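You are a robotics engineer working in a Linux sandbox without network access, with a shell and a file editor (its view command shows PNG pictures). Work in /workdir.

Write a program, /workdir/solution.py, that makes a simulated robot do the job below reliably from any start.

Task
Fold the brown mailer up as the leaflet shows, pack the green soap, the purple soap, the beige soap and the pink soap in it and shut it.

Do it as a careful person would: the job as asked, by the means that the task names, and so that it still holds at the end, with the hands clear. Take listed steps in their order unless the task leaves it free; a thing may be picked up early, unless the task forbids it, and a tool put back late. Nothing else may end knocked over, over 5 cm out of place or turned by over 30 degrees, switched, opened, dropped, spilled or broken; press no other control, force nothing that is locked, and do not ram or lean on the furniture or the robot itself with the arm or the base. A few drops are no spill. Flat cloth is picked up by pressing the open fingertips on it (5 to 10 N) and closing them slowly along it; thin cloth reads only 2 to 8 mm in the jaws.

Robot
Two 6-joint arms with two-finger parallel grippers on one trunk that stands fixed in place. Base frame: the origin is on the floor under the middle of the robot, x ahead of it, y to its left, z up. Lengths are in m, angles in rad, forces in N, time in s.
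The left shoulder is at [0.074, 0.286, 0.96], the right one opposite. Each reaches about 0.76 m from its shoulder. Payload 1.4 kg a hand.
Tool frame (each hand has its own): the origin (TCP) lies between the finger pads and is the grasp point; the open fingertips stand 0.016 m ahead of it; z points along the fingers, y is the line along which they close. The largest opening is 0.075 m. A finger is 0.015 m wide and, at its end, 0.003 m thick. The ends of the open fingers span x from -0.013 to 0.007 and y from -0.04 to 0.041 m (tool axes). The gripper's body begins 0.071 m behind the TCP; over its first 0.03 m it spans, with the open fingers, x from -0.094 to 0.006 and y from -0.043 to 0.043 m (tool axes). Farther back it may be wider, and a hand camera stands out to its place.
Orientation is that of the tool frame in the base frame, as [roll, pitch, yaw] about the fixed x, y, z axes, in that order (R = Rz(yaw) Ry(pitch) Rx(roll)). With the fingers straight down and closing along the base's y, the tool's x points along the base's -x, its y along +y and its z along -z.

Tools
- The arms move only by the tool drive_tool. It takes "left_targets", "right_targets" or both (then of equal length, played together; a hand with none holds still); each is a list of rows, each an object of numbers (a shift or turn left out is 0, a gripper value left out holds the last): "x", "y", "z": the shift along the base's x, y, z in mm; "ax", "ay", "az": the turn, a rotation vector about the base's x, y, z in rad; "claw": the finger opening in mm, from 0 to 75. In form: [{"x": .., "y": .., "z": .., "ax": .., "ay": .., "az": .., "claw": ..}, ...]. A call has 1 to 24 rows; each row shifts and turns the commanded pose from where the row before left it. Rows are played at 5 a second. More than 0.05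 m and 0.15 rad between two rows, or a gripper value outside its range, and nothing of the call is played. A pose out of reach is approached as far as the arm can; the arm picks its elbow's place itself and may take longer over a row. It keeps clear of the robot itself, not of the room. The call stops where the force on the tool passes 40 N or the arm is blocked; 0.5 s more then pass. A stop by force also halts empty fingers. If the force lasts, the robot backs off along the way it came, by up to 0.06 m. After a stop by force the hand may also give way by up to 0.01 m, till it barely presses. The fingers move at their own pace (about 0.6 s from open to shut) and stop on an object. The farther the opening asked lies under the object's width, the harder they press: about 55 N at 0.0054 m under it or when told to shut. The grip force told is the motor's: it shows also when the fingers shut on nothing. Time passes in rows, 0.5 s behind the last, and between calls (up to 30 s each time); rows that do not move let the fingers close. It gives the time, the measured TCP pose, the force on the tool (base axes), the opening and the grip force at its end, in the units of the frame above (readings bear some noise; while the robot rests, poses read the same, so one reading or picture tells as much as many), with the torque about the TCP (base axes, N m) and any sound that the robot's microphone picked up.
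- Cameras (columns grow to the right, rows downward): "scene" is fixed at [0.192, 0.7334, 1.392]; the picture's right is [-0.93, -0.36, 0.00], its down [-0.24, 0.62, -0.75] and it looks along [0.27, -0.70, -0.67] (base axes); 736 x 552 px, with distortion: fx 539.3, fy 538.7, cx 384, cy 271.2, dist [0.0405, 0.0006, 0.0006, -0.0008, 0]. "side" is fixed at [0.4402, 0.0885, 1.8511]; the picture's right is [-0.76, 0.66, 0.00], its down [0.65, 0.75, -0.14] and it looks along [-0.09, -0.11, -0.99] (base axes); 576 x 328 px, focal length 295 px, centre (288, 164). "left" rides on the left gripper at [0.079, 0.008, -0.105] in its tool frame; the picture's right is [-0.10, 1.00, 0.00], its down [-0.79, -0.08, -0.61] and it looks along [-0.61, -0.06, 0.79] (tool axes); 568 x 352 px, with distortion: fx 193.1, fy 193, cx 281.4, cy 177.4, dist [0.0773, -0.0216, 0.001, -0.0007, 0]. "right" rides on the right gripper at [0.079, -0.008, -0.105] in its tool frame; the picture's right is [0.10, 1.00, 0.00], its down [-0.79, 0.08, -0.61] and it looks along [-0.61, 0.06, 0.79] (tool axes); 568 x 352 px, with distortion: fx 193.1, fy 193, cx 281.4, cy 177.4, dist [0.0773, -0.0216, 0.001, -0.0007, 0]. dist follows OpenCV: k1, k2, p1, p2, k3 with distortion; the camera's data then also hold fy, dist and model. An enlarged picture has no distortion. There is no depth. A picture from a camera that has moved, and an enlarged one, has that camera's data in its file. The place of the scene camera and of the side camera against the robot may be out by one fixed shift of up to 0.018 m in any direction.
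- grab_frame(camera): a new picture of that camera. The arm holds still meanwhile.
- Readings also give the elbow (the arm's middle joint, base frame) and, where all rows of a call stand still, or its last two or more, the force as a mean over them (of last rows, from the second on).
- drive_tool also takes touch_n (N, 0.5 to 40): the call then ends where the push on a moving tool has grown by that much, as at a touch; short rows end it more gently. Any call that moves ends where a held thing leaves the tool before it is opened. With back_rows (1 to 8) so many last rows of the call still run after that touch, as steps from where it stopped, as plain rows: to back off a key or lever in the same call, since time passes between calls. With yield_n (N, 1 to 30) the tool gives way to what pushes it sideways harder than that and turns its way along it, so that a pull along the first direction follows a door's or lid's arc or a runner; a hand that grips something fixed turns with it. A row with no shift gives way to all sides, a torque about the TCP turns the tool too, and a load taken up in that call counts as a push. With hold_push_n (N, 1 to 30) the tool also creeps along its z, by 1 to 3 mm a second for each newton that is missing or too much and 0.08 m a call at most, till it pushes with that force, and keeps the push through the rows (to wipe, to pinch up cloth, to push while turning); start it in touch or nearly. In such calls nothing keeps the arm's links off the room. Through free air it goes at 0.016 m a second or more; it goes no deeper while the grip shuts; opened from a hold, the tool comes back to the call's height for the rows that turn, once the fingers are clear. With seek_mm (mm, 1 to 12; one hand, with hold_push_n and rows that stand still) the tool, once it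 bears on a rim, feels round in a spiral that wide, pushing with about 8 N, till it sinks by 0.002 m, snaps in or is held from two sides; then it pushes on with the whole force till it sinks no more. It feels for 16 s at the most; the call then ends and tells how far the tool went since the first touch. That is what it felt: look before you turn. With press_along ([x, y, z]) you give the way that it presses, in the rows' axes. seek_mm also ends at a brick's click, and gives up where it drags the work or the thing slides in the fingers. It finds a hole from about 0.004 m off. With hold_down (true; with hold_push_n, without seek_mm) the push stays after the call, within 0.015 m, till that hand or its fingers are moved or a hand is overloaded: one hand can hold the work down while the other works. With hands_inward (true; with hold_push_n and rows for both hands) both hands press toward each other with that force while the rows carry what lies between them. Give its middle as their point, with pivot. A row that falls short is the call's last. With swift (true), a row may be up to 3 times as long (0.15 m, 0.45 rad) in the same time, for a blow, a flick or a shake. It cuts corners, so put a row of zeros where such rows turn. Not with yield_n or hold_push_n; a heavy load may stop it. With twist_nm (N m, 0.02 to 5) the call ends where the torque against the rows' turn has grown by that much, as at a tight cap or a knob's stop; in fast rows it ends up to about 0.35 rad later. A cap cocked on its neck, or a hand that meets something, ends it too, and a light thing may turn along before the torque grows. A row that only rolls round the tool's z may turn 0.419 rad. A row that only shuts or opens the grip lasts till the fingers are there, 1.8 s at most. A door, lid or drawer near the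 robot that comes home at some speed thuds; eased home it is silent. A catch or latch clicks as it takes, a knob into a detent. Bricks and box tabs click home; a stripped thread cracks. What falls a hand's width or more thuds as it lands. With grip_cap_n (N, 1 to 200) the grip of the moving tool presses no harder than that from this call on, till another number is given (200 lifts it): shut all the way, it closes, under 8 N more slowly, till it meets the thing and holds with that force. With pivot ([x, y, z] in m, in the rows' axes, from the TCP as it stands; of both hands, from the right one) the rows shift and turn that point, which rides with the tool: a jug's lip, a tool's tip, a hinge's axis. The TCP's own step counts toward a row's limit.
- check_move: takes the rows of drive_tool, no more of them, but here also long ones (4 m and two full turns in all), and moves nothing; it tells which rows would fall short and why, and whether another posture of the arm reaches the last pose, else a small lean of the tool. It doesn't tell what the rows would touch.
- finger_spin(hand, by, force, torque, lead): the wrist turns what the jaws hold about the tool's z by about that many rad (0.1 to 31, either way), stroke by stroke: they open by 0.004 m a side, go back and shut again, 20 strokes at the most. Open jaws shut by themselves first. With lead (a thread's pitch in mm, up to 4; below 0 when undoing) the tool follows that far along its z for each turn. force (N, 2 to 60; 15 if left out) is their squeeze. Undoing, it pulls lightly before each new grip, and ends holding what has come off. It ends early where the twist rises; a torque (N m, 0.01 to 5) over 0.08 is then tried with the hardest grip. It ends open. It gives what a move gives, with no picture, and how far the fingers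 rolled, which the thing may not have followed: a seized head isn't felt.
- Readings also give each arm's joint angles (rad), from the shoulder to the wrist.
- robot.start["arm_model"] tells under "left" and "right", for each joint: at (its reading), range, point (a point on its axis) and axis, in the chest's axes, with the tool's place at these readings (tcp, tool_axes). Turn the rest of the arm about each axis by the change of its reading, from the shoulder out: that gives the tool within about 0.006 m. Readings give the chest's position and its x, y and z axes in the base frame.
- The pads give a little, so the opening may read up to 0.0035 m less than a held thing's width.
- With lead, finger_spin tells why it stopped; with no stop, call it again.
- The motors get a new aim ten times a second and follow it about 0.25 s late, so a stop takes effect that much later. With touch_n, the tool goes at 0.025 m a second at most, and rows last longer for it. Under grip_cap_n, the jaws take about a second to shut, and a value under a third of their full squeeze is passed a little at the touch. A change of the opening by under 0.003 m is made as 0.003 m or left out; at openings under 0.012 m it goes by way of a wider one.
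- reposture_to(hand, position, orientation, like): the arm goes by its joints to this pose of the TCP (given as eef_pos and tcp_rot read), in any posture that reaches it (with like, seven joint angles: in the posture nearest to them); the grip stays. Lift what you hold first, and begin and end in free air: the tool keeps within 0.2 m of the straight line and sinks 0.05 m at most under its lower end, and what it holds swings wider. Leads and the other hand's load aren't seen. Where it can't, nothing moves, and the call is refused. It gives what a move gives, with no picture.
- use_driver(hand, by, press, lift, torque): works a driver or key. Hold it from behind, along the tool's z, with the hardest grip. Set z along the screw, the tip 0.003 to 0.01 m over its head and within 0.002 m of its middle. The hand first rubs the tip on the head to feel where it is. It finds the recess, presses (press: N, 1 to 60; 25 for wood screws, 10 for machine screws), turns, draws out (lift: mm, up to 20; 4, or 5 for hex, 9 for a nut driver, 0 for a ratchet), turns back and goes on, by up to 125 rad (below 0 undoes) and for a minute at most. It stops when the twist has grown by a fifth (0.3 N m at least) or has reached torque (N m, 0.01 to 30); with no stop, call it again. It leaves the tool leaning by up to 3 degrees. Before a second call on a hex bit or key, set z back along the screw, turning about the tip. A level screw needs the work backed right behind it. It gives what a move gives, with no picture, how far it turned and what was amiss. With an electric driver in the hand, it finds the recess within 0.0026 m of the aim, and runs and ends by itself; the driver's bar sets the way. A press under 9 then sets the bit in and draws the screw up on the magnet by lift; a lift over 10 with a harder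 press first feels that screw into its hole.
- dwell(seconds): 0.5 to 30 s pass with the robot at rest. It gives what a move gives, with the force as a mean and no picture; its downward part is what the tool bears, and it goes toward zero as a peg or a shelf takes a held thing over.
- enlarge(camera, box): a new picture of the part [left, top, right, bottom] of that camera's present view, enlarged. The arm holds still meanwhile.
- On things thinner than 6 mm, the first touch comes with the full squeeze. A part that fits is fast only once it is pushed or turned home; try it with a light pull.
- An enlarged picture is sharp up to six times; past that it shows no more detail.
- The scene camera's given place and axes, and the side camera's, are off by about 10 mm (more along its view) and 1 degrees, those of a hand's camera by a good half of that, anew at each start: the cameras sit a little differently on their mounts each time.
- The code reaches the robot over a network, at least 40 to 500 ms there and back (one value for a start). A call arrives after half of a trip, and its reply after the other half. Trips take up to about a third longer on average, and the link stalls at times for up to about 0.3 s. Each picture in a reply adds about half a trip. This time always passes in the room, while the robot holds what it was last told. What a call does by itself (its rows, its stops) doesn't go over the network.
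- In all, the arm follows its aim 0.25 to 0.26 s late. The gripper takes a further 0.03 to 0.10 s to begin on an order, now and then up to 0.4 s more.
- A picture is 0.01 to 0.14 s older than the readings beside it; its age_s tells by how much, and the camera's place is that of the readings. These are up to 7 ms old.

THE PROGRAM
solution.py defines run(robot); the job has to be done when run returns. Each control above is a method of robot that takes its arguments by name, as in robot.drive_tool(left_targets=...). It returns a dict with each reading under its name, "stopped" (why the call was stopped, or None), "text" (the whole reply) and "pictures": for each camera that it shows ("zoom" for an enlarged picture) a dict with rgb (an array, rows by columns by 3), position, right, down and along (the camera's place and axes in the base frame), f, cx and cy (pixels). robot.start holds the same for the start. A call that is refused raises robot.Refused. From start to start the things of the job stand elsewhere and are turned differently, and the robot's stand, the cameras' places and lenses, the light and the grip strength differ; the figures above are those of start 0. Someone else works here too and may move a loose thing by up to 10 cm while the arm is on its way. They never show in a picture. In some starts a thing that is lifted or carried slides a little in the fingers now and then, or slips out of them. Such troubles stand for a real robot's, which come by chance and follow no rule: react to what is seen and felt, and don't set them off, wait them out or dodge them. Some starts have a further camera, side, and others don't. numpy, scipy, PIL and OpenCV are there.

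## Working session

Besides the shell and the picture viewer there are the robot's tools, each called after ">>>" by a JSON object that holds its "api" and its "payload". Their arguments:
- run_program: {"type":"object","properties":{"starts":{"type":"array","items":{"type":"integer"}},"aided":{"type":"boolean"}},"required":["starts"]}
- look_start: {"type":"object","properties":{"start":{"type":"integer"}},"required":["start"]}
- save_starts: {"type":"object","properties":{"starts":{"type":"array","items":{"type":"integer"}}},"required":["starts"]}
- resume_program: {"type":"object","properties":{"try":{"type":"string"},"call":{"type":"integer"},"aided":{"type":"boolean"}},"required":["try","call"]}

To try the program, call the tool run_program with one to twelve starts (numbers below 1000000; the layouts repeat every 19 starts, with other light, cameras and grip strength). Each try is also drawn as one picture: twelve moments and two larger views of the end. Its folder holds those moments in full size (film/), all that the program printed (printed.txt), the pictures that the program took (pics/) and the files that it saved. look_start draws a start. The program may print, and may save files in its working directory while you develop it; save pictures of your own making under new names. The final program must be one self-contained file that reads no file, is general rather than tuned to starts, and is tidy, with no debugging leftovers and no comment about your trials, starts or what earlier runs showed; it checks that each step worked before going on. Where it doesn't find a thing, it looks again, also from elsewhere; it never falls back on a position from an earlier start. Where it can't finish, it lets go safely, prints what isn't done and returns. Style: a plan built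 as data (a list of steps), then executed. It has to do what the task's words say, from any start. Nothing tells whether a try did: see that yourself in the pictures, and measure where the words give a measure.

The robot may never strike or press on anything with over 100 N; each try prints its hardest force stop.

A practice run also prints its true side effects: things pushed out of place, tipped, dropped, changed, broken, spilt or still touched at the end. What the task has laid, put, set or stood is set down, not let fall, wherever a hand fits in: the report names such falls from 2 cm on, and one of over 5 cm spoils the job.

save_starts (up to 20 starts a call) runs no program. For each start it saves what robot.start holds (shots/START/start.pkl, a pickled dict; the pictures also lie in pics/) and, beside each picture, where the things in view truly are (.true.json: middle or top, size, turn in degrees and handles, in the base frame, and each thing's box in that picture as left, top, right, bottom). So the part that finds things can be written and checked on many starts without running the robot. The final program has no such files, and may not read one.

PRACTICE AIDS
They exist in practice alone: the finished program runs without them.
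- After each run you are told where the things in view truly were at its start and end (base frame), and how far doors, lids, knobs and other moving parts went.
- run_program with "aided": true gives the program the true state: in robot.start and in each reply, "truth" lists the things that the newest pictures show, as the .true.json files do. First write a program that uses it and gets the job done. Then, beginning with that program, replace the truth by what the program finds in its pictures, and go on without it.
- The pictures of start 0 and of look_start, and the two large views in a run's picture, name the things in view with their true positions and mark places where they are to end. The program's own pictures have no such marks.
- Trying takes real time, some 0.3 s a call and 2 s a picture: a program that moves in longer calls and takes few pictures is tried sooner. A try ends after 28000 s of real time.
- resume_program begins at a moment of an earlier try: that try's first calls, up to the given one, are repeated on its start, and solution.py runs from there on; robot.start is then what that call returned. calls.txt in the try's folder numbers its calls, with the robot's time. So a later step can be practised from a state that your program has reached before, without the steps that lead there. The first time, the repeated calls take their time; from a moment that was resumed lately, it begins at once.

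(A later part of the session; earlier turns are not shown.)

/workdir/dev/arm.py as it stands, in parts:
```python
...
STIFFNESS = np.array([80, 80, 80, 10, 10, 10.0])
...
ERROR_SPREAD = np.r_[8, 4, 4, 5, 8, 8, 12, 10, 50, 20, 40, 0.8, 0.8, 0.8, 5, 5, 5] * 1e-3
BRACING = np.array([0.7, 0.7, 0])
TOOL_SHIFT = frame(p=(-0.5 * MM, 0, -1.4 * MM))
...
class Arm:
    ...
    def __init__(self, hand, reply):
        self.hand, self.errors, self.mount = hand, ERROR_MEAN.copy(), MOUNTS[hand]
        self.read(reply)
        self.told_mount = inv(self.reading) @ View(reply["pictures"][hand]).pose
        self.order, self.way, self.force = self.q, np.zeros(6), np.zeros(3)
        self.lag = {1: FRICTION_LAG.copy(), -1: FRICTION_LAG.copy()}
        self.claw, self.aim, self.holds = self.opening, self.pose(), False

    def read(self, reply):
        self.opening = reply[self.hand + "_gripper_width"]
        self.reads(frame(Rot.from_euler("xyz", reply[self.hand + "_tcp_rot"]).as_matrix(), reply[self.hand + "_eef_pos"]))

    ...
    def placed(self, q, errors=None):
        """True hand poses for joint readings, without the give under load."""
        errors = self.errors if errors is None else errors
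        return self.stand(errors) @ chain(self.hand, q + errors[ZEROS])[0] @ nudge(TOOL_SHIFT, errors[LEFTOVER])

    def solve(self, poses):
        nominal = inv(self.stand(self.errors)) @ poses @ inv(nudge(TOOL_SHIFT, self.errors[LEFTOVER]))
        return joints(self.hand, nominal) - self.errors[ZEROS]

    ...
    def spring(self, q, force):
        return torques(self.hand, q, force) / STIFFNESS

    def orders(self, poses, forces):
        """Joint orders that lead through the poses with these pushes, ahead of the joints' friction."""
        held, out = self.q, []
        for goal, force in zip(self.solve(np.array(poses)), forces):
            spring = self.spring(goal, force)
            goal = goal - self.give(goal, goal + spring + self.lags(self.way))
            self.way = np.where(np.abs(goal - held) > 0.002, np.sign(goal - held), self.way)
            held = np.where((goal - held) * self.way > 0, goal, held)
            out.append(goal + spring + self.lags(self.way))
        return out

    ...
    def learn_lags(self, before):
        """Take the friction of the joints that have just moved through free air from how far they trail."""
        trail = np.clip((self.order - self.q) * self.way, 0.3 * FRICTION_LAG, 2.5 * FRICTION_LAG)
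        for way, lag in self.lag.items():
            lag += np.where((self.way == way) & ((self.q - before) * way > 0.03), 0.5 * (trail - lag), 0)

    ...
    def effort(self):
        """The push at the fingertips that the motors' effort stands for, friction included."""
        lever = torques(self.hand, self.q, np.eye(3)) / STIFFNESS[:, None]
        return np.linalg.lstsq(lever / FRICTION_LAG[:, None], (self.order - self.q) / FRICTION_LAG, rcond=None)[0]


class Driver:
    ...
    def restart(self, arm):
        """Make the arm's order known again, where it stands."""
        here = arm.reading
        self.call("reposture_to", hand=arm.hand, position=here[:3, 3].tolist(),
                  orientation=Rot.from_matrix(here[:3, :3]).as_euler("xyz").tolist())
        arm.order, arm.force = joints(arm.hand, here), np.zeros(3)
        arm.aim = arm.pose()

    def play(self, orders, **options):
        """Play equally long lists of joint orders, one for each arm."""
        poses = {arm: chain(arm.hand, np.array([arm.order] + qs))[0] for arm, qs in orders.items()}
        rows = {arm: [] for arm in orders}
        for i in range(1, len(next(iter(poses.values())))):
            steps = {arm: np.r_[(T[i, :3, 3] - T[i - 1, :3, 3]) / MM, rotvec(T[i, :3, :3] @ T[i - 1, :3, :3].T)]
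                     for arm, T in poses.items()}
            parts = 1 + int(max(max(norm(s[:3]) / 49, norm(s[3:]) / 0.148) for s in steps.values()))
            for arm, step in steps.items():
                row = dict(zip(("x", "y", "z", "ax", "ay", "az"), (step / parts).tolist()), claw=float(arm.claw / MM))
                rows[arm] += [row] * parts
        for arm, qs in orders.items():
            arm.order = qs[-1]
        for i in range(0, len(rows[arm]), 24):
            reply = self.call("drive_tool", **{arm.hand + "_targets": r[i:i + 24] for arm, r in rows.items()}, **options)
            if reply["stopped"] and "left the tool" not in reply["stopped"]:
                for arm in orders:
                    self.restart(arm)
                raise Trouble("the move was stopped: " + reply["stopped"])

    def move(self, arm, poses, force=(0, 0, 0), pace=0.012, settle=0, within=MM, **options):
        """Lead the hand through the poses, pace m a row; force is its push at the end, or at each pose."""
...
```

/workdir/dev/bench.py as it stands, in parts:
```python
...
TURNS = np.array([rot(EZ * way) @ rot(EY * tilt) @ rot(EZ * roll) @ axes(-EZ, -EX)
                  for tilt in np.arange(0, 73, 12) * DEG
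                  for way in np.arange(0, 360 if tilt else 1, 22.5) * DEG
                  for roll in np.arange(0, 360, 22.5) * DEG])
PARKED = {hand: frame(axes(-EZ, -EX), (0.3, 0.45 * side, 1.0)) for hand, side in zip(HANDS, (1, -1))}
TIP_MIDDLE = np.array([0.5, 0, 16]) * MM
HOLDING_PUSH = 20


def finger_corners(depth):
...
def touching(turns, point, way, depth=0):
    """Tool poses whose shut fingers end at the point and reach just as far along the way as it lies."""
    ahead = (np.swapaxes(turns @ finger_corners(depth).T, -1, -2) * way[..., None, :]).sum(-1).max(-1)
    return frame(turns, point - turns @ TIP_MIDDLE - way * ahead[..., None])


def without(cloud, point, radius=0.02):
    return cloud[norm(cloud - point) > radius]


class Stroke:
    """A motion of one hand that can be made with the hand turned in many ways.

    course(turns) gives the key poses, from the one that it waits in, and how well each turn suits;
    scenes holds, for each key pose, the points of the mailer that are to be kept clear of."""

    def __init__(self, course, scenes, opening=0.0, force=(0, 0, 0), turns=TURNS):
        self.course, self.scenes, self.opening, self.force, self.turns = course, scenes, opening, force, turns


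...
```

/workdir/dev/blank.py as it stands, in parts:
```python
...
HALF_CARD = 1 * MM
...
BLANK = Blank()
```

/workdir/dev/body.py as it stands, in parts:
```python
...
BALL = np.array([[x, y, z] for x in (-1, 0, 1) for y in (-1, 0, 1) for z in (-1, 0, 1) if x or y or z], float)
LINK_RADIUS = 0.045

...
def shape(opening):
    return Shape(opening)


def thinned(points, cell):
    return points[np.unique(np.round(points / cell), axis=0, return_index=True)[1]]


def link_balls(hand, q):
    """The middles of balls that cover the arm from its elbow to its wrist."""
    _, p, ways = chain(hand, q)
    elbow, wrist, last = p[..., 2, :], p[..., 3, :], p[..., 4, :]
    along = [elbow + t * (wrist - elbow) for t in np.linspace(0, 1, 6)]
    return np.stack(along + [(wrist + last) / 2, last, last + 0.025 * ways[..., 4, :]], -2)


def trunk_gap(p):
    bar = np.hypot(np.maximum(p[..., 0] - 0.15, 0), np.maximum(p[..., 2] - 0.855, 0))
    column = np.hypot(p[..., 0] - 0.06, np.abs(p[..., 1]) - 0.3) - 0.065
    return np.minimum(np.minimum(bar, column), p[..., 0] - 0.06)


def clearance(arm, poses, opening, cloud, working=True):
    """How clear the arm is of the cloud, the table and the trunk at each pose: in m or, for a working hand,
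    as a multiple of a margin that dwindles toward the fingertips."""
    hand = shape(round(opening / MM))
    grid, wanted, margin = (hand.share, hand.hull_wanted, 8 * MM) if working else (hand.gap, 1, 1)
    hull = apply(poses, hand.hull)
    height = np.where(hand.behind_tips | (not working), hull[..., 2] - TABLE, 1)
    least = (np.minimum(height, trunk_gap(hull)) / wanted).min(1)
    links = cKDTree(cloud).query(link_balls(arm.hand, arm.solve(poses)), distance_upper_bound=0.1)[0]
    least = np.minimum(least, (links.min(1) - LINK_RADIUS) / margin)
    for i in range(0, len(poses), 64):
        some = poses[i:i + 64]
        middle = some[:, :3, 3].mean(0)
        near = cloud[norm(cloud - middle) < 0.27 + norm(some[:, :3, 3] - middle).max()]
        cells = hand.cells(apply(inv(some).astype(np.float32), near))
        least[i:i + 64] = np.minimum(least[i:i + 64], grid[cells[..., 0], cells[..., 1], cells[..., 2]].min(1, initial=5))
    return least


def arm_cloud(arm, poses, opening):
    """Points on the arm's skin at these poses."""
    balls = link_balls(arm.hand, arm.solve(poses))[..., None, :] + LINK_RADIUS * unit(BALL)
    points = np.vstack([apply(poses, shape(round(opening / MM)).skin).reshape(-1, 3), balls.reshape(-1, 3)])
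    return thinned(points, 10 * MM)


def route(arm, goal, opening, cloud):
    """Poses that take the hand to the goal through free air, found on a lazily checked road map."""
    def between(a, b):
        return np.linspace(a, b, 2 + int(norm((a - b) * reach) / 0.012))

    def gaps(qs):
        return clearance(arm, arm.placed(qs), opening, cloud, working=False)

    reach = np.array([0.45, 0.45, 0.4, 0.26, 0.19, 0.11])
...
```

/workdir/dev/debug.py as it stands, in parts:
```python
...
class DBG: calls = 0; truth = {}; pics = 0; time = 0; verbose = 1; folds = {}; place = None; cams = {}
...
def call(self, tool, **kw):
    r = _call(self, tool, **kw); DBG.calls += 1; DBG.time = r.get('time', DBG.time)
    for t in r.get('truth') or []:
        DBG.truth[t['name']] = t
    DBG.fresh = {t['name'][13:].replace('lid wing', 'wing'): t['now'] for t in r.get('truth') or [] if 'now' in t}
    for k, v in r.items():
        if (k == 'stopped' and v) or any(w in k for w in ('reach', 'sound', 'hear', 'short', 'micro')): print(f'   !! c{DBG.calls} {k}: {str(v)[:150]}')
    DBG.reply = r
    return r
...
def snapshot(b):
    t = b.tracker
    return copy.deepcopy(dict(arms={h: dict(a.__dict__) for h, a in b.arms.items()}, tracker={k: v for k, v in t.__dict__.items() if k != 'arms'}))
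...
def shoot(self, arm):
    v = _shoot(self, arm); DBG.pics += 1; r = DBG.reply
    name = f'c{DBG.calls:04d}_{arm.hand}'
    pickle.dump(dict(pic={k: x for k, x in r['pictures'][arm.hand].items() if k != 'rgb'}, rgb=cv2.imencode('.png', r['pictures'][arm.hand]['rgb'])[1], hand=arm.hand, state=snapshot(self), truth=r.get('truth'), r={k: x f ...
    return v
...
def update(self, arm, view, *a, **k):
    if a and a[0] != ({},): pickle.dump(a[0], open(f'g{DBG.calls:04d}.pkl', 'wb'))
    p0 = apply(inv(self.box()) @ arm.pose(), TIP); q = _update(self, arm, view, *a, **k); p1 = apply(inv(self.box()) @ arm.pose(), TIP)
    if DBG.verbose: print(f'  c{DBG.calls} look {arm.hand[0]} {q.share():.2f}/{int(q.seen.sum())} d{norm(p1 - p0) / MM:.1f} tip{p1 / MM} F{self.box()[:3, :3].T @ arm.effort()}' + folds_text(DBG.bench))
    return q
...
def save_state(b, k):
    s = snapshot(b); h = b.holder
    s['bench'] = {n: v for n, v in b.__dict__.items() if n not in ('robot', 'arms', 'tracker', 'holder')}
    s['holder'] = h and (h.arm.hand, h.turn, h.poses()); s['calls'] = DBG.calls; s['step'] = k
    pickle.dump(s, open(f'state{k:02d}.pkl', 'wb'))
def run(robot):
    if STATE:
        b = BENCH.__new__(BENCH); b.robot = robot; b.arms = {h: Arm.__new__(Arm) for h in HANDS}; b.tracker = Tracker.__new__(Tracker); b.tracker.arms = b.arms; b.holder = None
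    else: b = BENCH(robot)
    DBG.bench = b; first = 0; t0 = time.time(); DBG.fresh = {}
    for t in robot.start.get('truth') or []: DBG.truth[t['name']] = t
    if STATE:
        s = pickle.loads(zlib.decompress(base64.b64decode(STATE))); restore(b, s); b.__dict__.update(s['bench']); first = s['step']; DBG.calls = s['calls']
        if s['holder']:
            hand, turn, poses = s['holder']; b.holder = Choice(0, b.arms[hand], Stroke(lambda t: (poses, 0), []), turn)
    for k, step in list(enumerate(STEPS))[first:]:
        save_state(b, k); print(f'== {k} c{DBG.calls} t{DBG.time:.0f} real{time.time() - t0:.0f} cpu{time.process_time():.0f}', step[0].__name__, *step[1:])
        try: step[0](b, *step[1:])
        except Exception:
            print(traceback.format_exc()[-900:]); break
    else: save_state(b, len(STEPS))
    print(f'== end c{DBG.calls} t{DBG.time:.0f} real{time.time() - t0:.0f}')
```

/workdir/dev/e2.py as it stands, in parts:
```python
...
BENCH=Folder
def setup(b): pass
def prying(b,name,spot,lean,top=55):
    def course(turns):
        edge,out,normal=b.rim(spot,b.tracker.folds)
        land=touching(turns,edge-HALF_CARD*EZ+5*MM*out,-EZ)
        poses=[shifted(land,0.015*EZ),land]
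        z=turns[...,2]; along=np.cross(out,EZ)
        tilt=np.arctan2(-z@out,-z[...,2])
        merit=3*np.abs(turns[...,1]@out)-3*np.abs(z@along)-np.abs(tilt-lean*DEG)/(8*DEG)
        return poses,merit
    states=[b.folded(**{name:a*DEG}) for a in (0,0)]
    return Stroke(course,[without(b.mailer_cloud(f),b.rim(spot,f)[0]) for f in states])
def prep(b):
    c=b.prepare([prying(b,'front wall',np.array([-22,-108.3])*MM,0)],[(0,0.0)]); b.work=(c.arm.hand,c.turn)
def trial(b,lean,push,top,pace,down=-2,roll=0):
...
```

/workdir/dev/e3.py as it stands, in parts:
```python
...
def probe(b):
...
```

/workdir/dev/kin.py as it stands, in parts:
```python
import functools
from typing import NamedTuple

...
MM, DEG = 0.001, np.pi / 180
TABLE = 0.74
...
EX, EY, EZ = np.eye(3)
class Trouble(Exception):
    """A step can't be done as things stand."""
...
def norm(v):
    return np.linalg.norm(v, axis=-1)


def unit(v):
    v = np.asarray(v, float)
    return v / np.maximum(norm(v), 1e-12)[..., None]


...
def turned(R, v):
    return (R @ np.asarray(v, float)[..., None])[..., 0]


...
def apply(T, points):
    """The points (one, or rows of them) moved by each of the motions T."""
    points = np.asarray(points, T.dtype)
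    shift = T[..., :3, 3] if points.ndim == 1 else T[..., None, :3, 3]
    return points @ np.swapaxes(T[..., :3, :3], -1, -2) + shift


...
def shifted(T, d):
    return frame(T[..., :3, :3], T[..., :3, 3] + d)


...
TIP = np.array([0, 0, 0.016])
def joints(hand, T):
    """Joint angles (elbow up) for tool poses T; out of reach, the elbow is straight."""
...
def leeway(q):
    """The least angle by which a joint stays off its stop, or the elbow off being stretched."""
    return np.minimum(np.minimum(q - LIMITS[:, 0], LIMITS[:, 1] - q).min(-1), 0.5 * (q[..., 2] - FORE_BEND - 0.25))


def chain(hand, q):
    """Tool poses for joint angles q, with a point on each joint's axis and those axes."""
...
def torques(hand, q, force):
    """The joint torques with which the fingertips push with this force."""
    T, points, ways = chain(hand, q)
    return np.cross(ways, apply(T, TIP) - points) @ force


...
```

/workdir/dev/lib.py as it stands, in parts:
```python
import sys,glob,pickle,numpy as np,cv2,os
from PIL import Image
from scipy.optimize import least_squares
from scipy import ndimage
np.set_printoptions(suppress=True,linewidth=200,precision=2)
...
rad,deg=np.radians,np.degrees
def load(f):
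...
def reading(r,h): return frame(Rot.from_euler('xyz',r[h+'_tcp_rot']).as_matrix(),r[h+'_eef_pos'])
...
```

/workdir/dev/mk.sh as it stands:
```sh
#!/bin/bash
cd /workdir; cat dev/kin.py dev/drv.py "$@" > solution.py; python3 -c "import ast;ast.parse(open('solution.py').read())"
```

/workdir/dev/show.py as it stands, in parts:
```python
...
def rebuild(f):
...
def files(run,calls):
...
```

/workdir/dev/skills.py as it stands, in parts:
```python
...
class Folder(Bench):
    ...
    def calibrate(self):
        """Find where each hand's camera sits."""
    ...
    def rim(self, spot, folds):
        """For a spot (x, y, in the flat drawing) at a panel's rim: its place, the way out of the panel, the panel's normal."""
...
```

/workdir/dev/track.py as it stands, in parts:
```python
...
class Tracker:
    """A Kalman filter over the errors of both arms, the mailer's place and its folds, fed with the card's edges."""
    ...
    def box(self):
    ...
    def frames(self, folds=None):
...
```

>>> {"api": "run_program", "payload": {"starts": [11], "aided": true}}

```text
start 11: the program ran to its end; ended at 72 s after 199 calls; force stops 0; side effects: none; picture: runs/023_start11/film.png
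truly, at the start (base frame, m): brown mailer middle [0.373, 0.154, 0.741], turned -109.0 degrees; green soap middle [0.428, -0.239, 0.754], turned 149.0 degrees; brown mailer inside top [0.377, 0.152, 0.742], turned -109.0 degrees; purple soap middle [0.358, -0.204, 0.754], turned 152.0 degrees; beige soap middle [0.396, -0.303, 0.754], turned 155.0 degrees; pink soap middle [0.326, -0.269, 0.754], turned 158.0 degrees; green soap tray middle [0.377, -0.254, 0.745], turned 154.0 degrees; brown mailer right front ear middle [0.261, 0.077, 0.741], turned to -0.0 degrees (shut 90.0, open 0.0); brown mailer right wall top middle [0.327, 0.019, 0.741], turned to 0.0 degrees (shut 90.0, open 0.0); brown mailer right inner wall middle [0.318, -0.008, 0.741], turned to 0.0 degrees (shut 90.0, open 0.0); brown mailer right outer wall middle [0.337, 0.046, 0.741], turned to -0.0 degrees (shut 90.0, open 0.0); brown mailer right back ear middle [0.415, 0.024, 0.741], turned to 0.0 degrees (shut 90.0, open 0.0); brown mailer front wall middle [0.295, 0.18, 0.741], turned to 0.0 degrees (shut 90.0, open 0.0); brown mailer back wall middle [0.451, 0.127, 0.741], turned to -0.0 degrees (shut 90.0, open 0.0); brown mailer right lid wing middle [0.498, 0.009, 0.741], turned to 0.0 degrees (shut 90.0, open 0.0); brown mailer left front ear middle [0.332, 0.283, 0.741], turned to -0.0 degrees (shut 90.0, open 0.0)
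truly, at the end (base frame, m): brown mailer middle [0.373, 0.154, 0.741], turned -109.0 degrees; green soap middle [0.428, -0.239, 0.754], turned 149.0 degrees; brown mailer inside top [0.377, 0.152, 0.742], turned -109.0 degrees; purple soap middle [0.358, -0.204, 0.754], turned 152.0 degrees; beige soap middle [0.396, -0.303, 0.754], turned 155.0 degrees; pink soap middle [0.326, -0.269, 0.754], turned 158.0 degrees; brown mailer right outer wall middle [0.337, 0.046, 0.741], turned to -0.0 degrees (shut 90.0, open 0.0); brown mailer right wall top middle [0.327, 0.019, 0.741], turned to 0.0 degrees (shut 90.0, open 0.0); brown mailer right back ear middle [0.415, 0.024, 0.741], turned to 0.0 degrees (shut 90.0, open 0.0); brown mailer right front ear middle [0.261, 0.077, 0.741], turned to -0.0 degrees (shut 90.0, open 0.0); brown mailer right inner wall middle [0.318, -0.008, 0.741], turned to 0.0 degrees (shut 90.0, open 0.0); brown mailer back wall middle [0.451, 0.127, 0.741], turned to -0.0 degrees (shut 90.0, open 0.0); brown mailer front wall middle [0.295, 0.18, 0.741], turned to 0.0 degrees (shut 90.0, open 0.0); green soap tray middle [0.377, -0.254, 0.745], turned 154.0 degrees; brown mailer right lid wing middle [0.498, 0.009, 0.741], turned to 0.0 degrees (shut 90.0, open 0.0); brown mailer lid middle [0.528, 0.101, 0.741], turned to -0.0 degrees (shut 90.0, open 0.0)
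truly, parts that move: brown mailer right front ear turns from 90 (shut) to 0 (open) degrees: -0 at the start, -0 to -0 on the way, -0 at the end; brown mailer right wall top turns from 90 (shut) to 0 (open) degrees: 0 at the start, 0 to 0 on the way, 0 at the end; brown mailer right inner wall turns from 90 (shut) to 0 (open) degrees: 0 at the start, 0 to 0 on the way, 0 at the end; brown mailer right outer wall turns from 90 (shut) to 0 (open) degrees: -0 at the start, -0 to -0 on the way, -0 at the end; brown mailer right back ear turns from 90 (shut) to 0 (open) degrees: 0 at the start, 0 to 0 on the way, 0 at the end; brown mailer front wall turns from 90 (shut) to 0 (open) degrees: 0 at the start, 0 to 0 on the way, 0 at the end; brown mailer back wall turns from 90 (shut) to 0 (open) degrees: -0 at the start, -0 to -0 on the way, -0 at the end; brown mailer right lid wing turns from 90 (shut) to 0 (open) degrees: 0 at the start, 0 to 0 on the way, 0 at the end
in reach: 
   !! c145 every row is in reach: 
   !! c146 every row is in reach: 
   !! c147 every row is in reach: 
   !! c148 every row is in reach: 
   !! c149 every row is in reach: 
   !! c150 every row is in reach: 
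   !! c151 every row is in reach: 
   !! c152 every row is in reach: 
   !! c153 every row is in reach: 
   !! c154 every row is in reach: 
   !! c155 every row is in reach: 
   !! c156 every row is in reach: 
   !! c157 every row is in reach: 
   !! c158 every row is in reach: 
   !! c159 every row is in reach: 
   !! c160 right hand would fall short: row 22, 23 (row 22: the arm would meet the other arm; short by 0.005 m and 0.0 rad; no clear posture reaches the last pose from here; it does with the
   !! c161 every row is in reach: 
   !! c162 every row is in reach: 
   !! c163 every row is in reach: 
   !! c164 every row is in reach: 
   !! c165 every row is in reach: 
   !! c166 every row is in reach: 
   !! c170 every row is in reach: 
   !! c171 every row is in reach: 
   !! c172 every row is in reach: 
   !! c173 every row is in reach: 
   !! c174 every row is in reach: 
   !! c175 every row is in reach: 
   !! c176 every row is in reach: 
   !! c177 every row is in reach: 
   !! c178 every row is in reach: 
   !! c179 every row is in reach: 
   !! c180 every row is in reach: 
   !! c181 every row is in reach: 
   !! c182 every row is in reach: 
   !! c183 every row is in reach: 
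   !! c184 every row is in reach: 
   !! c185 every row is in reach: 
   !! c186 right hand would fall short: row 19, 20, 21, 22, 23 (row 19: the arm would meet the other arm; short by 0.004 m and 0.0 rad; no clear posture reaches the last pose from here; it d
   !! c187 every row is in reach: 
   !! c188 every row is in reach: 
   !! c189 every row is in reach: 
   !! c190 every row is in reach: 
   !! c191 right hand would fall short: row 13, 14, 15, 16, 17, 18, 19, 20, 21, 22, 23 (row 13: the arm would meet the other arm; short by 0.005 m and 0.0 rad; no clear posture reaches the l
   !! c192 every row is in reach: 
   !! c193 every row is in reach: 
   !! c194 every row is in reach: 
   !! c195 every row is in reach: 
   !! c196 every row is in reach: 
   !! c197 right hand would fall short: row 10, 11, 12, 13, 14, 15, 16, 17, 18, 19, 20, 21, 22, 23 (row 10: the arm would meet the other arm; short by 0.004 m and 0.0 rad; no clear posture r
   !! c198 every row is in reach: 
   !! c199 every row is in reach: 
every row is in reach
== end c199 t65 real88
```

```bash
cd /workdir; sed -i "s/if (k == 'stopped' and v) or any/if tool != 'check_move' and ((k == 'stopped' and v) or any/; s/'short', 'micro')): print/'short', 'micro'))): print/" dev/debug.py; cat > /tmp/t2.py <<'EOF'
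import sys,os; sys.path.insert(0,'/workdir/dev')
from show import *
D=pickle.load(open('/workdir/runs/023_start11/probe.pkl','rb')); o=''
def near(w,ql,qr):
    Tl,Tr=chain('left',ql)[0],chain('right',qr)[0]; s=shape(w).skin; d,i=cKDTree(apply(Tl,s)).query(apply(Tr,s)); j=d.argmin()
    bl,br=link_balls('left',ql),link_balls('right',qr); dl=norm(bl[:,None]-br)-0.09; a=norm(bl[:,None]-apply(Tr,s))-0.045; c=norm(br[:,None]-apply(Tl,s))-0.045
    return f'hh{d.min()*1e3:.0f} {(s[i[j]]*1e3).astype(int)}{(s[j]*1e3).astype(int)} ll{dl.min()*1e3:.0f}{np.unravel_index(dl.argmin(),dl.shape)[0]},{np.unravel_index(dl.argmin(),dl.shape)[1]} Lh{a.min()*1e3:.0f}/{a.min(1).argmin()} Rh{c.min()*1e3:.0f}/{c.min(1).argmin()}',min(d.min(),dl.min(),a.min(),c.min())
rows=[]
for w,qo,ql,qs,row,why in D:
    if row is not None:
        t,m=near(w,ql,qs[max(row-1,0)]); rows.append((m,f'{w} r{row} {why[-12:]} {t}'))
print(len(rows),len(D))
for m,t in sorted(rows)[::-1][:32]: print('%.0f'%(m*1e3),t)
for f in files('022',[20]):
    d,tr,arm,v=rebuild(f); print(near(0,tr.arms['left'].q,tr.arms['right'].q),near(25,tr.arms['left'].order,tr.arms['right'].order))
EOF
python3 /tmp/t2.py
```

```text
53 180
69 0 r0 robot's body hh69 [  96  -30 -124][-84  44 -84] ll1398,8 Lh135/8 Rh80/8
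57 0 r1 he other arm hh78 [ -94  -16 -124][-84  26 -48] ll988,8 Lh57/8 Rh128/8
46 0 r0 robot's body hh51 [-44 -44 -84][-84 -26 -48] ll757,8 Lh46/7 Rh86/8
35 0 r15 he other arm hh48 [-84 -44 -84][-84 -44 -84] ll358,8 Lh68/8 Rh47/8
35 0 r12 he other arm hh52 [  96  -30 -124][  6  36 -94] ll358,8 Lh60/8 Rh67/8
34 0 r12 he other arm hh45 [-94 -16 -54][-84  36 -94] ll348,6 Lh46/8 Rh36/7
33 0 r15 he other arm hh35 [-94 -36 -74][ -94  -16 -124] ll338,8 Lh43/8 Rh38/8
33 0 r6 he other arm hh41 [ 96 -16 -98][-14  44 -84] ll716,5 Lh112/7 Rh33/8
30 0 r14 he other arm hh53 [  96  -30 -124][  26   16 -124] ll308,8 Lh54/8 Rh42/7
29 0 r16 he other arm hh29 [-94 -36 -74][ -94   16 -124] ll348,6 Lh45/8 Rh39/7
29 0 r15 he other arm hh63 [  76  -26 -110][-84  44 -84] ll298,8 Lh54/8 Rh63/8
29 0 r12 he other arm hh37 [-94  -6 -74][ -34   28 -194] ll318,4 Lh60/8 Rh29/7
28 0 r11 he other arm hh62 [-74 -44 -84][ -94  -16 -124] ll358,8 Lh59/8 Rh28/8
27 0 r16 he other arm hh49 [ -4 -44 -84][ -94   16 -124] ll278,5 Lh44/8 Rh41/8
24 0 r13 he other arm hh36 [  96  -30 -124][-24  44 -84] ll248,8 Lh44/8 Rh47/8
24 0 r17 he other arm hh36 [ -4 -44 -84][-64  44 -84] ll248,8 Lh62/8 Rh49/8
24 0 r17 he other arm hh24 [  6 -26 -54][  6  36 -94] ll278,8 Lh59/6 Rh25/8
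24 0 r15 he other arm hh26 [-84   6 -48][  6  36 -94] ll248,4 Lh71/8 Rh31/7
23 0 r17 he other arm hh61 [-94 -36 -94][-84  44 -84] ll238,8 Lh61/8 Rh45/8
23 0 r12 he other arm hh34 [ 6  0 16][-94   6 -54] ll646,8 Lh94/6 Rh23/8
21 0 r17 he other arm hh62 [-94 -36 -94][ -4  44 -84] ll218,7 Lh36/8 Rh54/7
20 0 r17 he other arm hh20 [  6 -36 -94][-84 -26 -48] ll224,8 Lh43/6 Rh84/8
19 0 r15 he other arm hh19 [  86  -30 -124][-34  44 -84] ll258,8 Lh42/8 Rh51/8
19 0 r18 he other arm hh45 [-94 -36 -74][-34  44 -84] ll198,8 Lh34/8 Rh39/8
17 75 r18 he other arm hh17 [-84  66 -48][-64 -66 -80] ll298,8 Lh60/8 Rh18/8
17 0 r17 he other arm hh34 [-94 -36 -94][-94  36 -74] ll177,8 Lh33/8 Rh30/8
17 0 r20 he other arm hh17 [-94 -36 -74][-94  -6 -84] ll218,8 Lh33/8 Rh37/8
17 0 r18 he other arm hh51 [ -4 -44 -84][-84 -44 -84] ll178,8 Lh48/7 Rh33/8
17 0 r20 he other arm hh69 [-54 -44 -84][ -54  -28 -154] ll178,5 Lh58/7 Rh30/8
16 0 r20 he other arm hh23 [-44 -44 -84][-94 -36 -74] ll168,8 Lh34/7 Rh40/8
15 0 r16 he other arm hh15 [  36    0 -134][  84   26 -104] ll238,8 Lh19/7 Rh54/8
15 0 r21 he other arm hh25 [-94 -36 -74][ -4  44 -84] ll158,8 Lh36/8 Rh43/8
('hh50 [ 6  0 16][-94  36 -74] ll937,8 Lh123/7 Rh39/8', np.float64(0.03921915035228575)) ('hh34 [  6 -12  16][-94  36 -94] ll977,8 Lh126/7 Rh28/8', np.float64(0.02758253627413801))
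```

```bash
cd /workdir; cat > /tmp/t3.py <<'EOF'
import sys,os; sys.path.insert(0,'/workdir/dev')
from show import *
D=pickle.load(open('/workdir/runs/023_start11/probe.pkl','rb')); S=[]
for w,qo,ql,qs,row,why in D:
    if row==0: print(why,chain('right',qs[0])[0][:3,3],trunk_gap(apply(chain('right',qs[0])[0],shape(0).hull)).min(),trunk_gap(link_balls('right',qs[0])).min()); continue
    if row is not None and 'other' not in why: continue
    q=qs[-1 if row is None else row-1]; Tl,pl,wl=chain('left',ql); Tr,pr,wr=chain('right',q); s=shape(w).skin
    S.append((row is not None,apply(Tl,s),apply(Tr,s),pl,wl,pr,wr,cKDTree(apply(Tl,s)).query(apply(Tr,s))[0].min()))
def gaps(x):
    a,b,r,r2,r3=x; out=[]
    for hit,sl,sr,pl,wl,pr,wr,hh in S:
        def balls(p,w):
            dn=unit(p[4]-p[3]); return np.array([p[2]+t*(p[3]-p[2]) for t in np.linspace(0,1,6)]+[(p[3]+p[4])/2,p[4],p[4]+a*w[4]+b*dn]),np.r_[[r2]*6,r3,r3,r]
        (bl,R),(br,_)=balls(pl,wl),balls(pr,wr)
        out.append(min(hh,(norm(bl[:,None]-br)-R[:,None]-R).min(),(norm(bl[:,None]-sr)-R[:,None]).min(),(norm(br[:,None]-sl)-R[:,None]).min()))
    return np.array(out)*1e3
hit=np.array([s[0] for s in S])
def res(x):
    g=gaps(x[:5]); return np.r_[g[hit]-x[5]*1e3,np.minimum(g[~hit]-x[5]*1e3,0),(x[2:5]-0.04)*100]
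for a in (0.05,-0.05):
    r=least_squares(res,[a,0,0.04,0.04,0.04,0.01],loss='soft_l1',f_scale=3,diff_step=0.01,x_scale=0.01,max_nfev=25); g=gaps(r.x[:5]); print(r.cost,r.x*1e3,np.sort(g[hit]).round(),np.sort(g[~hit]).round()[:40])
EOF
python3 /tmp/t3.py
```

```text
the arm would meet the robot's body [ 0.32 -0.16  0.83] 0.0 -0.05301831908126767
the arm would meet the robot's body [ 0.25 -0.    0.85] 0.0 -0.02833269605017205
647.6423455535676 [ 67.46 -23.35  33.97  50.19  22.38   2.96] [-9. -9. -5. -4. -4. -3. -2. -2. -1. -1. -1. -0. -0.  0.  0.  1.  1.  2.  2.  2.  2.  3.  3.  4.  4.  4.  5.  5.  5.  5.  6.  6.  6.  7.  7.  9.  9.  9.  9. 10. 10. 10. 11. 12. 13. 14. 14. 16. 17.
 23. 42.] [-4. -1. -0.  1.  1.  1.  1.  2.  2.  2.  2.  2.  2.  2.  2.  2.  3.  3.  3.  3.  3.  3.  3.  3.  3.  3.  3.  3.  3.  3.  3.  3.  3.  3.  3.  4.  4.  4.  4.  4.]
1766.124541029792 [-40.95 -31.37  40.    40.    94.57 -44.27] [-68. -61. -61. -59. -58. -57. -57. -54. -53. -53. -53. -52. -52. -51. -51. -50. -47. -44. -44. -43. -43. -43. -43. -42. -42. -42. -42. -41. -40. -39. -38. -38. -37. -37. -35. -35. -34. -33. -33.
 -33. -30. -29. -27. -26. -25. -25. -21. -19. -17. -15.  20.] [-82. -69. -60. -60. -59. -58. -54. -54. -49. -48. -47. -47. -42. -41. -41. -41. -40. -40. -39. -39. -37. -37. -37. -37. -36. -35. -35. -35. -33. -33. -32. -31. -30. -30. -29. -28. -27. -27. -27.
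 -26.]
```

```bash
cd /workdir; python3 - <<'EOF'
s=open('dev/body.py').read()
s=s.replace("""    return np.stack(along + [(wrist + last) / 2, last, last + 0.025 * ways[..., 4, :]], -2)""",
"""    motor = [wrist + t * (last - wrist) + ahead * ways[..., 4, :] for t, ahead in ((0.3, 0.04), (0.8, 0.06), (1, 0))]
    return np.stack(along + motor, -2)""").replace("LINK_RADIUS = 0.045","LINK_RADIUS = 0.048")
s=s.replace("def clearance(arm, poses, opening, cloud, working=True):","def clearance(arm, poses, opening, cloud, working=True, floor=TABLE):").replace("hull[..., 2] - TABLE, 1)","hull[..., 2] - floor, 1)")
s=s.replace("""    links = cKDTree(cloud).query(link_balls(arm.hand, arm.solve(poses)), distance_upper_bound=0.1)[0]
    least = np.minimum(least, (links.min(1) - LINK_RADIUS) / margin)
""","""    balls = link_balls(arm.hand, arm.solve(poses))
    links = np.hstack([cKDTree(cloud).query(balls, distance_upper_bound=0.1)[0], trunk_gap(balls[:, -3:]) + 0.01])
    least = np.minimum(least, (links.min(1) - LINK_RADIUS) / margin)
""")
open('dev/body.py','w').write(s)
s=open('dev/kin.py').read()
s=s.replace("    return np.cross(ways, apply(T, TIP) - points) @ force","    return turned(np.cross(ways, apply(T, TIP)[..., None, :] - points), force)")
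open('dev/kin.py','w').write(s)
s=open('dev/arm.py').read()
s=s.replace("lever = torques(self.hand, self.q, np.eye(3)) / STIFFNESS[:, None]","lever = self.spring(self.q, np.eye(3)).T")
s=s.replace('''            if reply["stopped"] and "left the tool" not in reply["stopped"]:
                for arm in orders:
                    self.restart(arm)
                raise Trouble("the move was stopped: " + reply["stopped"])
''','''            if reply["stopped"] or "out of reach" in reply["text"]:
                for arm in self.arms.values():
                    self.restart(arm)
                raise Trouble(reply["stopped"] or "the arm fell short")
''')
s=s.replace("arm.order, arm.force = joints(arm.hand, here), np.zeros(3)","arm.order, arm.force, arm.holds = joints(arm.hand, here), np.zeros(3), None").replace("self.pose(), False","self.pose(), None")
s=s.replace("BRACING = np.array([0.7, 0.7, 0])","BRACING = np.array([0.6, 0.6, 0])")
s=s.replace('''    def orders(self''','''    def strained(self, poses, forces):
        """Where the hand is told to go, for it to push with these forces at these poses."""
        q = self.solve(poses)
        return self.placed(q + self.spring(q, forces))

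    def orders(self''')
open('dev/arm.py','w').write(s)
s=open('dev/bench.py').read()
a=s.index('class Stroke')
s=s[:a]+'''class Stroke(NamedTuple):
    """A motion of one hand that can be made with the hand turned in many ways."""

    course: Callable    # turns -> the key poses, from the one that it waits in, and how well each turn suits
    scenes: list        # for each key pose, the points of the mailer that are to be kept clear of
    forces: list        # for each key pose, the push
    opening: float = 0
    turns: np.ndarray = TURNS


class Choice(NamedTuple):
    score: float
    arm: Arm
    stroke: Stroke
    turn: np.ndarray

    def poses(self):
        return np.array(self.stroke.course(self.turn)[0])

    def cloud(self):
        poses = self.poses()
        return arm_cloud(self.arm, np.vstack([poses, self.arm.strained(poses, self.stroke.forces)]), self.stroke.opening)


class Bench(Driver):
    """Both arms at the table, with what is known of the things on it."""

    def __init__(self, robot):
        super().__init__(robot)
        self.tracker = Tracker(self.arms)
        self.things = NOTHING

    def look(self, arm, guesses=({},)):
        return self.tracker.update(arm, self.shoot(arm), guesses)

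    def mailer_cloud(self, folds=None):
        return BLANK.cloud(self.tracker.frames(folds))

    def body(self, arm, braced=np.zeros(3)):
        return arm_cloud(arm, np.array([arm.pose(), arm.placed(arm.order + arm.spring(arm.q, braced))]), arm.opening)

    def best(self, arm, strokes, other=NOTHING):
        """The best way for this arm to make one of the strokes, clear of all things and the other arm's cloud."""
        found = None
        for stroke in strokes:
            turns = self.tracker.box()[:3, :3] @ stroke.turns
            poses, merit = stroke.course(turns)
            poses, forces = np.array(poses), np.array(stroke.forces)[:, None]
            qs = arm.solve(poses)
            free = np.minimum(leeway(qs).min(0), leeway(qs + arm.spring(qs, forces)).min(0))
            score = merit + 2.5 * np.minimum(free, 0.3) - 0.1 * norm(qs[0] - arm.q)
            ranked = [i for i in np.argsort(-score) if free[i] > 0.05 and merit[i] > -5]
            checks = [(at, np.vstack([scene, self.things, other]), TABLE) for at, scene in zip(poses, stroke.scenes)]
            checks += [(arm.strained(at, force), other, 0) for at, force in zip(poses, forces) if norm(force) > 2]
            for k in range(0, len(ranked), 64):
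                some = np.array(ranked[k:k + 64])
                if found and score[some[0]] + 1.5 < found.score:
                    break
                room = np.full(len(some), 2.5)
                for at, cloud, floor in checks:
                    if len(some):
                        room = np.minimum(room, clearance(arm, at[some], stroke.opening, cloud, floor=floor))
                        some, room = some[room >= 1], room[room >= 1]
                for i, total in zip(some, score[some] + room - 1):
                    if not found or total > found.score:
                        found = Choice(total, arm, stroke, turns[i])
        return found

    def pressing(self, spot, work):
        """The stroke that holds the mailer down at this spot of its base, for a stroke of the other hand."""
        def course(turns):
            pose = touching(turns, apply(self.tracker.box(), [*spot, HALF_CARD]), -EZ)
            upright = -turns[..., 2, 2]
            return [shifted(pose, 0.012 * EZ - 0.012 * turns[..., 2]), pose, pose], np.where(upright > 0.6, upright, -9)
        scene = without(thinned(np.vstack(work.scenes), 6 * MM), apply(self.tracker.box(), [*spot, 0]))
        return Stroke(course, [scene] * 3, [0 * EZ, -HOLDING_PUSH * EZ, bracing(work) - HOLDING_PUSH * EZ])

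    def way_to(self, arm, goal, opening):
        return route(arm, goal, max(opening, arm.claw), np.vstack([self.mailer_cloud(), self.things]), self.body(self.other(arm)))

    def travel(self, arm, goal, opening):
        """Take the hand to the goal through free air; the other hand makes way if it has to."""
        try:
            way = self.way_to(arm, goal, opening)
        except Trouble:
            if self.other(arm).holds:
                raise
            self.park(self.other(arm))
            way = self.way_to(arm, goal, opening)
        arm.claw, before = opening, arm.q
        self.move(arm, way, pace=0.03)
        arm.learn_lags(before)

    def park(self, arm):
        self.move(arm, self.way_to(arm, PARKED[arm.hand], arm.claw), pace=0.035)

    def arrive(self, choice):
        """Bring the hand to where its stroke begins, by what its camera sees there."""
        arm, other = choice.arm, self.other(choice.arm)
        taken = np.vstack([choice.cloud(), *choice.stroke.scenes])
        if not other.holds and clearance(other, other.pose()[None], other.claw, taken, False)[0] < 0.03:
            self.park(other)
        self.travel(arm, choice.poses()[0], choice.stroke.opening)
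        self.look(arm)
        self.move(arm, choice.poses()[0], settle=1, within=2 * MM)

    def let_go(self):
        for arm in self.arms.values():
            if arm.holds:
                arm.holds = None
                self.move(arm, arm.aim)
                self.move(arm, shifted(arm.aim, 0.012 * EZ - 0.012 * arm.aim[:3, 2]))

    def prepare(self, strokes, spots=()):
        """Choose a hand for one of the strokes and bring it there, while the other holds the base at one of the spots."""
        for arm in self.arms.values():
            if arm.holds in spots:
                work = self.best(self.other(arm), strokes, self.body(arm, bracing(strokes[0])))
                if work and clearance(arm, arm.aim[None], 0, without(np.vstack(work.stroke.scenes), apply(arm.aim, TIP)))[0] >= 1:
                    self.arrive(work)
                    return work
        pairs = []
        for arm in self.arms.values():
            for stroke in strokes:
                work, holds = self.best(arm, [stroke]), [self.pressing(spot, stroke) for spot in spots]
                hold = work and self.best(self.other(arm), holds, work.cloud())
                if work and spots and not hold:
                    hold = self.best(self.other(arm), holds, apply(work.poses(), shape(0).skin[shape(0).skin[:, 2] > -0.04]).reshape(-1, 3))
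                    work = hold and self.best(arm, [stroke], hold.cloud())
                if work:
                    pairs.append((work.score + (0.5 * hold.score if hold else 0), work, hold, hold and spots[holds.index(hold.stroke)]))
        if not pairs:
            raise Trouble("no hand gets there")
        _, work, hold, spot = max(pairs, key=lambda pair: pair[0])
        self.let_go()
        if hold:
            self.arrive(hold)
            self.move(hold.arm, hold.poses()[1], pace=0.008)
            self.move(hold.arm, hold.poses()[1], -HOLDING_PUSH * EZ)
            hold.arm.holds = spot
        self.arrive(work)
        return work
'''
s=s.replace("HOLDING_PUSH = 20\n","HOLDING_PUSH = 20\nNOTHING = np.array([[0, 0, -9.0]])\n")
s=s.replace('''class Stroke(N''','''def bracing(stroke):
    return -BRACING * max(stroke.forces, key=norm)


class Stroke(N''')
open('dev/bench.py','w').write(s)
s=open('dev/kin.py').read().replace('import NamedTuple','import Callable, NamedTuple'); open('dev/kin.py','w').write(s)
s=open('dev/body.py').read()
s=s.replace("def route(arm, goal, opening, cloud):","def route(arm, goal, opening, things, other):")
s=s.replace("""        return clearance(arm, arm.placed(qs), opening, cloud, working=False)
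""","""        at = arm.placed(qs)
        return np.minimum(clearance(arm, at, opening, things, False), 0.7 * clearance(arm, at, opening, other, False, 0))
""")
open('dev/body.py','w').write(s)
s=open('dev/debug.py').read()
s=s.replace("s = snapshot(b); h = b.holder","s = snapshot(b)").replace("s['holder'] = h and (h.arm.hand, h.turn, h.poses()); ","").replace("; b.holder = None","")
a=s.index("        if s['holder']"); b=s.index("    for k, step in list")
s=s[:a]+s[b:]
open('dev/debug.py','w').write(s)
s=open('dev/e2.py').read()
s=s.replace("for f in states])","for f in states],[0*EZ,-15*b.rim(spot,states[0])[1]])").replace("[(0,0.0)]","[(0,0.02),(0,0.035)]")
s=s.replace("def setup(b): pass","""def setup(b):
    m=DBG.truth['brown mailer']; b.tracker.place[:]=m['centre'][0],m['centre'][1],m['yaw']*DEG
    b.calibrate()
    for a in b.arms.values(): b.look(a)""")
open('dev/e2.py','w').write(s)
EOF
sed -i 's/holds.index(hold.stroke)/[h is hold.stroke for h in holds].index(True)/' dev/bench.py
python3 dev/build.py dev/e2.py
```

```text
(no output)
```

>>> {"api": "run_program", "payload": {"starts": [11], "aided": true}}

```text
start 11: the program ran to its end; ended at 79 s after 63 calls; force stops 1, the hardest at 40 N; side effects: sampler is still touched; picture: runs/024_start11/film.png
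truly, at the start (base frame, m): brown mailer middle [0.373, 0.154, 0.741], turned -109.0 degrees; green soap middle [0.428, -0.239, 0.754], turned 149.0 degrees; brown mailer inside top [0.377, 0.152, 0.742], turned -109.0 degrees; purple soap middle [0.358, -0.204, 0.754], turned 152.0 degrees; beige soap middle [0.396, -0.303, 0.754], turned 155.0 degrees; pink soap middle [0.326, -0.269, 0.754], turned 158.0 degrees; green soap tray middle [0.377, -0.254, 0.745], turned 154.0 degrees; brown mailer right front ear middle [0.261, 0.077, 0.741], turned to -0.0 degrees (shut 90.0, open 0.0); brown mailer right wall top middle [0.327, 0.019, 0.741], turned to 0.0 degrees (shut 90.0, open 0.0); brown mailer right inner wall middle [0.318, -0.008, 0.741], turned to 0.0 degrees (shut 90.0, open 0.0); brown mailer right outer wall middle [0.337, 0.046, 0.741], turned to -0.0 degrees (shut 90.0, open 0.0); brown mailer right back ear middle [0.415, 0.024, 0.741], turned to 0.0 degrees (shut 90.0, open 0.0); brown mailer front wall middle [0.295, 0.18, 0.741], turned to 0.0 degrees (shut 90.0, open 0.0); brown mailer back wall middle [0.451, 0.127, 0.741], turned to -0.0 degrees (shut 90.0, open 0.0); brown mailer right lid wing middle [0.498, 0.009, 0.741], turned to 0.0 degrees (shut 90.0, open 0.0); brown mailer left front ear middle [0.332, 0.283, 0.741], turned to -0.0 degrees (shut 90.0, open 0.0)
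truly, at the end (base frame, m): brown mailer middle [0.376, 0.153, 0.741], turned -109.0 degrees; green soap middle [0.428, -0.239, 0.754], turned 149.0 degrees; brown mailer inside top [0.38, 0.151, 0.742], turned -109.0 degrees; purple soap middle [0.358, -0.204, 0.754], turned 152.0 degrees; beige soap middle [0.396, -0.303, 0.754], turned 155.0 degrees; pink soap middle [0.326, -0.269, 0.754], turned 158.0 degrees; brown mailer front wall middle [0.298, 0.18, 0.741], turned to 0.3 degrees (shut 90.0, open 0.0); brown mailer back wall middle [0.454, 0.126, 0.741], turned to 0.0 degrees (shut 90.0, open 0.0); brown mailer left front ear middle [0.335, 0.282, 0.742], turned to 1.3 degrees (shut 90.0, open 0.0); brown mailer right outer wall middle [0.339, 0.046, 0.741], turned to 0.1 degrees (shut 90.0, open 0.0); brown mailer right back ear middle [0.417, 0.023, 0.741], turned to 0.0 degrees (shut 90.0, open 0.0); brown mailer left back ear middle [0.488, 0.229, 0.741], turned to 0.0 degrees (shut 90.0, open 0.0); brown mailer left outer wall middle [0.413, 0.26, 0.741], turned to 0.0 degrees (shut 90.0, open 0.0); brown mailer lid middle [0.531, 0.099, 0.741], turned to -0.0 degrees (shut 90.0, open 0.0); brown mailer right front ear middle [0.264, 0.077, 0.742], turned to 1.3 degrees (shut 90.0, open 0.0); brown mailer right wall top middle [0.329, 0.018, 0.741], turned to -0.0 degrees (shut 90.0, open 0.0)
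truly, parts that move: brown mailer right front ear turns from 90 (shut) to 0 (open) degrees: -0 at the start, -0 to 1.3 on the way, 1.3 at the end; brown mailer right wall top turns from 90 (shut) to 0 (open) degrees: 0 at the start, 0 to 0 on the way, -0 at the end; brown mailer right inner wall turns from 90 (shut) to 0 (open) degrees: 0 at the start, 0 to 0 on the way, 0 at the end; brown mailer right outer wall turns from 90 (shut) to 0 (open) degrees: -0 at the start, -0 to 0.1 on the way, 0.1 at the end; brown mailer right back ear turns from 90 (shut) to 0 (open) degrees: 0 at the start, 0 to 0 on the way, 0 at the end; brown mailer front wall turns from 90 (shut) to 0 (open) degrees: 0 at the start, 0 to 9.7 on the way, 0.3 at the end; brown mailer back wall turns from 90 (shut) to 0 (open) degrees: -0 at the start, -0 to -0 on the way, 0 at the end; brown mailer right lid wing turns from 90 (shut) to 0 (open) degrees: 0 at the start, 0 to 0 on the way, 0 at the end
== 0 c0 t0 real0 cpu0 setup
  c17 look l 0.92/236 d4.2 tip[-94.6  -1.8 169.6] F[ 0.6 -0.8  0. ] M(373, 154, 741, -109, 0) est[ 373.8  154.3 -109.2]
  c18 look r 0.98/215 d6.1 tip[357.9 154.1 171. ] F[-0.1  0.7 -0.4]
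== 1 c18 t17 real15 cpu1 prep
  c18 arrive r s2.9 z[-6  0 -8] x[ 3 -9 -2]
  c20 look r 0.93/214 d6.0 tip[ 9.  26.7 25.3] F[-1.5 -0.2 -0.1]
  c24 arrive l s5.1 z[  0   0 -10] x[10  0  0]
  c26 look l 0.96/117 d1.6 tip[ -21.7 -117.5   12.6] F[ 1.6  1.2 -2.9]
== 2 c27 t34 real30 cpu2 trial 0 10 14 0.012
    [ -24.3 -110.3   -1.2][ 2.6 11.3 -7.5] > [ -24.5 -109.5    7. ][-0.5  8.8  9.5] 9.3 9.7 0.1
== 3 c37 t45 real48 cpu3 trial 0 15 14 0.012
    [ -24.1 -110.5   -1.3][ 2.3 16.  -5.9] > [ -24.1 -109.4    5.2][-0.8 13.3 10.1] 7.1 7.6 0.2
== 4 c47 t58 real65 cpu3 trial 0 10 14 0.003
    [ -24.5 -110.    -1.4][ 2.6 11.5 -7.5] > [ -24.4 -109.4    7. ][-0.3  9.2  8.4] 9.1 9.5 0.2
== 5 c57 t71 real84 cpu3 trial 10 10 14 0.012
   !! c61 stopped: stopped in row 5 (left hand): the force on the tool passed its limit at 40 N (the readings are from after the stop); the commanded pose is now the mea
Traceback (most recent call last):
  File "solution.py", line 1142, in run
    try: step[0](b, *step[1:])
         ~~~~~~~^^^^^^^^^^^^^^
  File "solution.py", line 1174, in trial
    b.move(arm,[at,at],[-2*EZ-4*out,down*EZ-push*out],pace=0.004)
    ~~~~~~^^^^^^^^^^^^^^^^^^^^^^^^^^^^^^^^^^^^^^^^^^^^^^^^^^^^^^^
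  File "solution.py", line 622, in move
    self.play({arm: qs + qs[-1:] for arm, qs in orders.items()}, **options)
    ~~~~~~~~~^^^^^^^^^^^^^^^^^^^^^^^^^^^^^^^^^^^^^^^^^^^^^^^^^^^^^^^^^^^^^^
  File "solution.py", line 605, in play
    raise Trouble(reply["stopped"] or "the arm fell short")
<run_path>.Trouble: stopped in row 5 (left hand): the force on the tool passed its limit at 40 N (the readings are from after the stop); the commanded pose is now the measured one

== end c63 t79 real93
```

```bash
cd /workdir; tail -8 runs/024_start11/calls.txt | cut -c1-400; python3 - <<'EOF'
import sys,os; sys.path.insert(0,'/workdir/dev')
from show import *
for f in files('024',[26,33,54]):
    d,tr,arm,v=rebuild(f); print(arm.q,arm.order-arm.q,arm.lag)
s=pickle.load(open('/workdir/runs/024_start11/state05.pkl','rb')); print({k:s['arms']['left'][k] for k in('q','order','lag')})
EOF
```

```text
56 70.7 s drive_tool
57 71.0 s grab_frame
58 72.5 s drive_tool
59 73.6 s drive_tool
60 75.1 s drive_tool
61 76.9 s drive_tool
62 77.8 s reposture_to
63 78.7 s reposture_to
[-0.21  0.26  2.51  0.4  -0.01 -1.44] [-0.01 -0.02  0.01 -0.02 -0.01 -0.02] {1: array([0.01, 0.02, 0.01, 0.02, 0.01, 0.01]), -1: array([0.01, 0.02, 0.02, 0.03, 0.01, 0.02])}
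[-0.2   0.29  2.49  0.36 -0.01 -1.44] [-0.01 -0.06 -0.08 -0.22 -0.04 -0.03] {1: array([0.01, 0.02, 0.01, 0.02, 0.01, 0.01]), -1: array([0.01, 0.02, 0.02, 0.03, 0.01, 0.02])}
{'q': array([-0.2 ,  0.25,  2.53,  0.38, -0.02, -1.43]), 'order': array([-0.19,  0.23,  2.54,  0.4 , -0.03, -1.42]), 'lag': {1: array([0.01, 0.02, 0.01, 0.02, 0.01, 0.01]), -1: array([0.01, 0.02, 0.02, 0.03, 0.01, 0.02])}}
```

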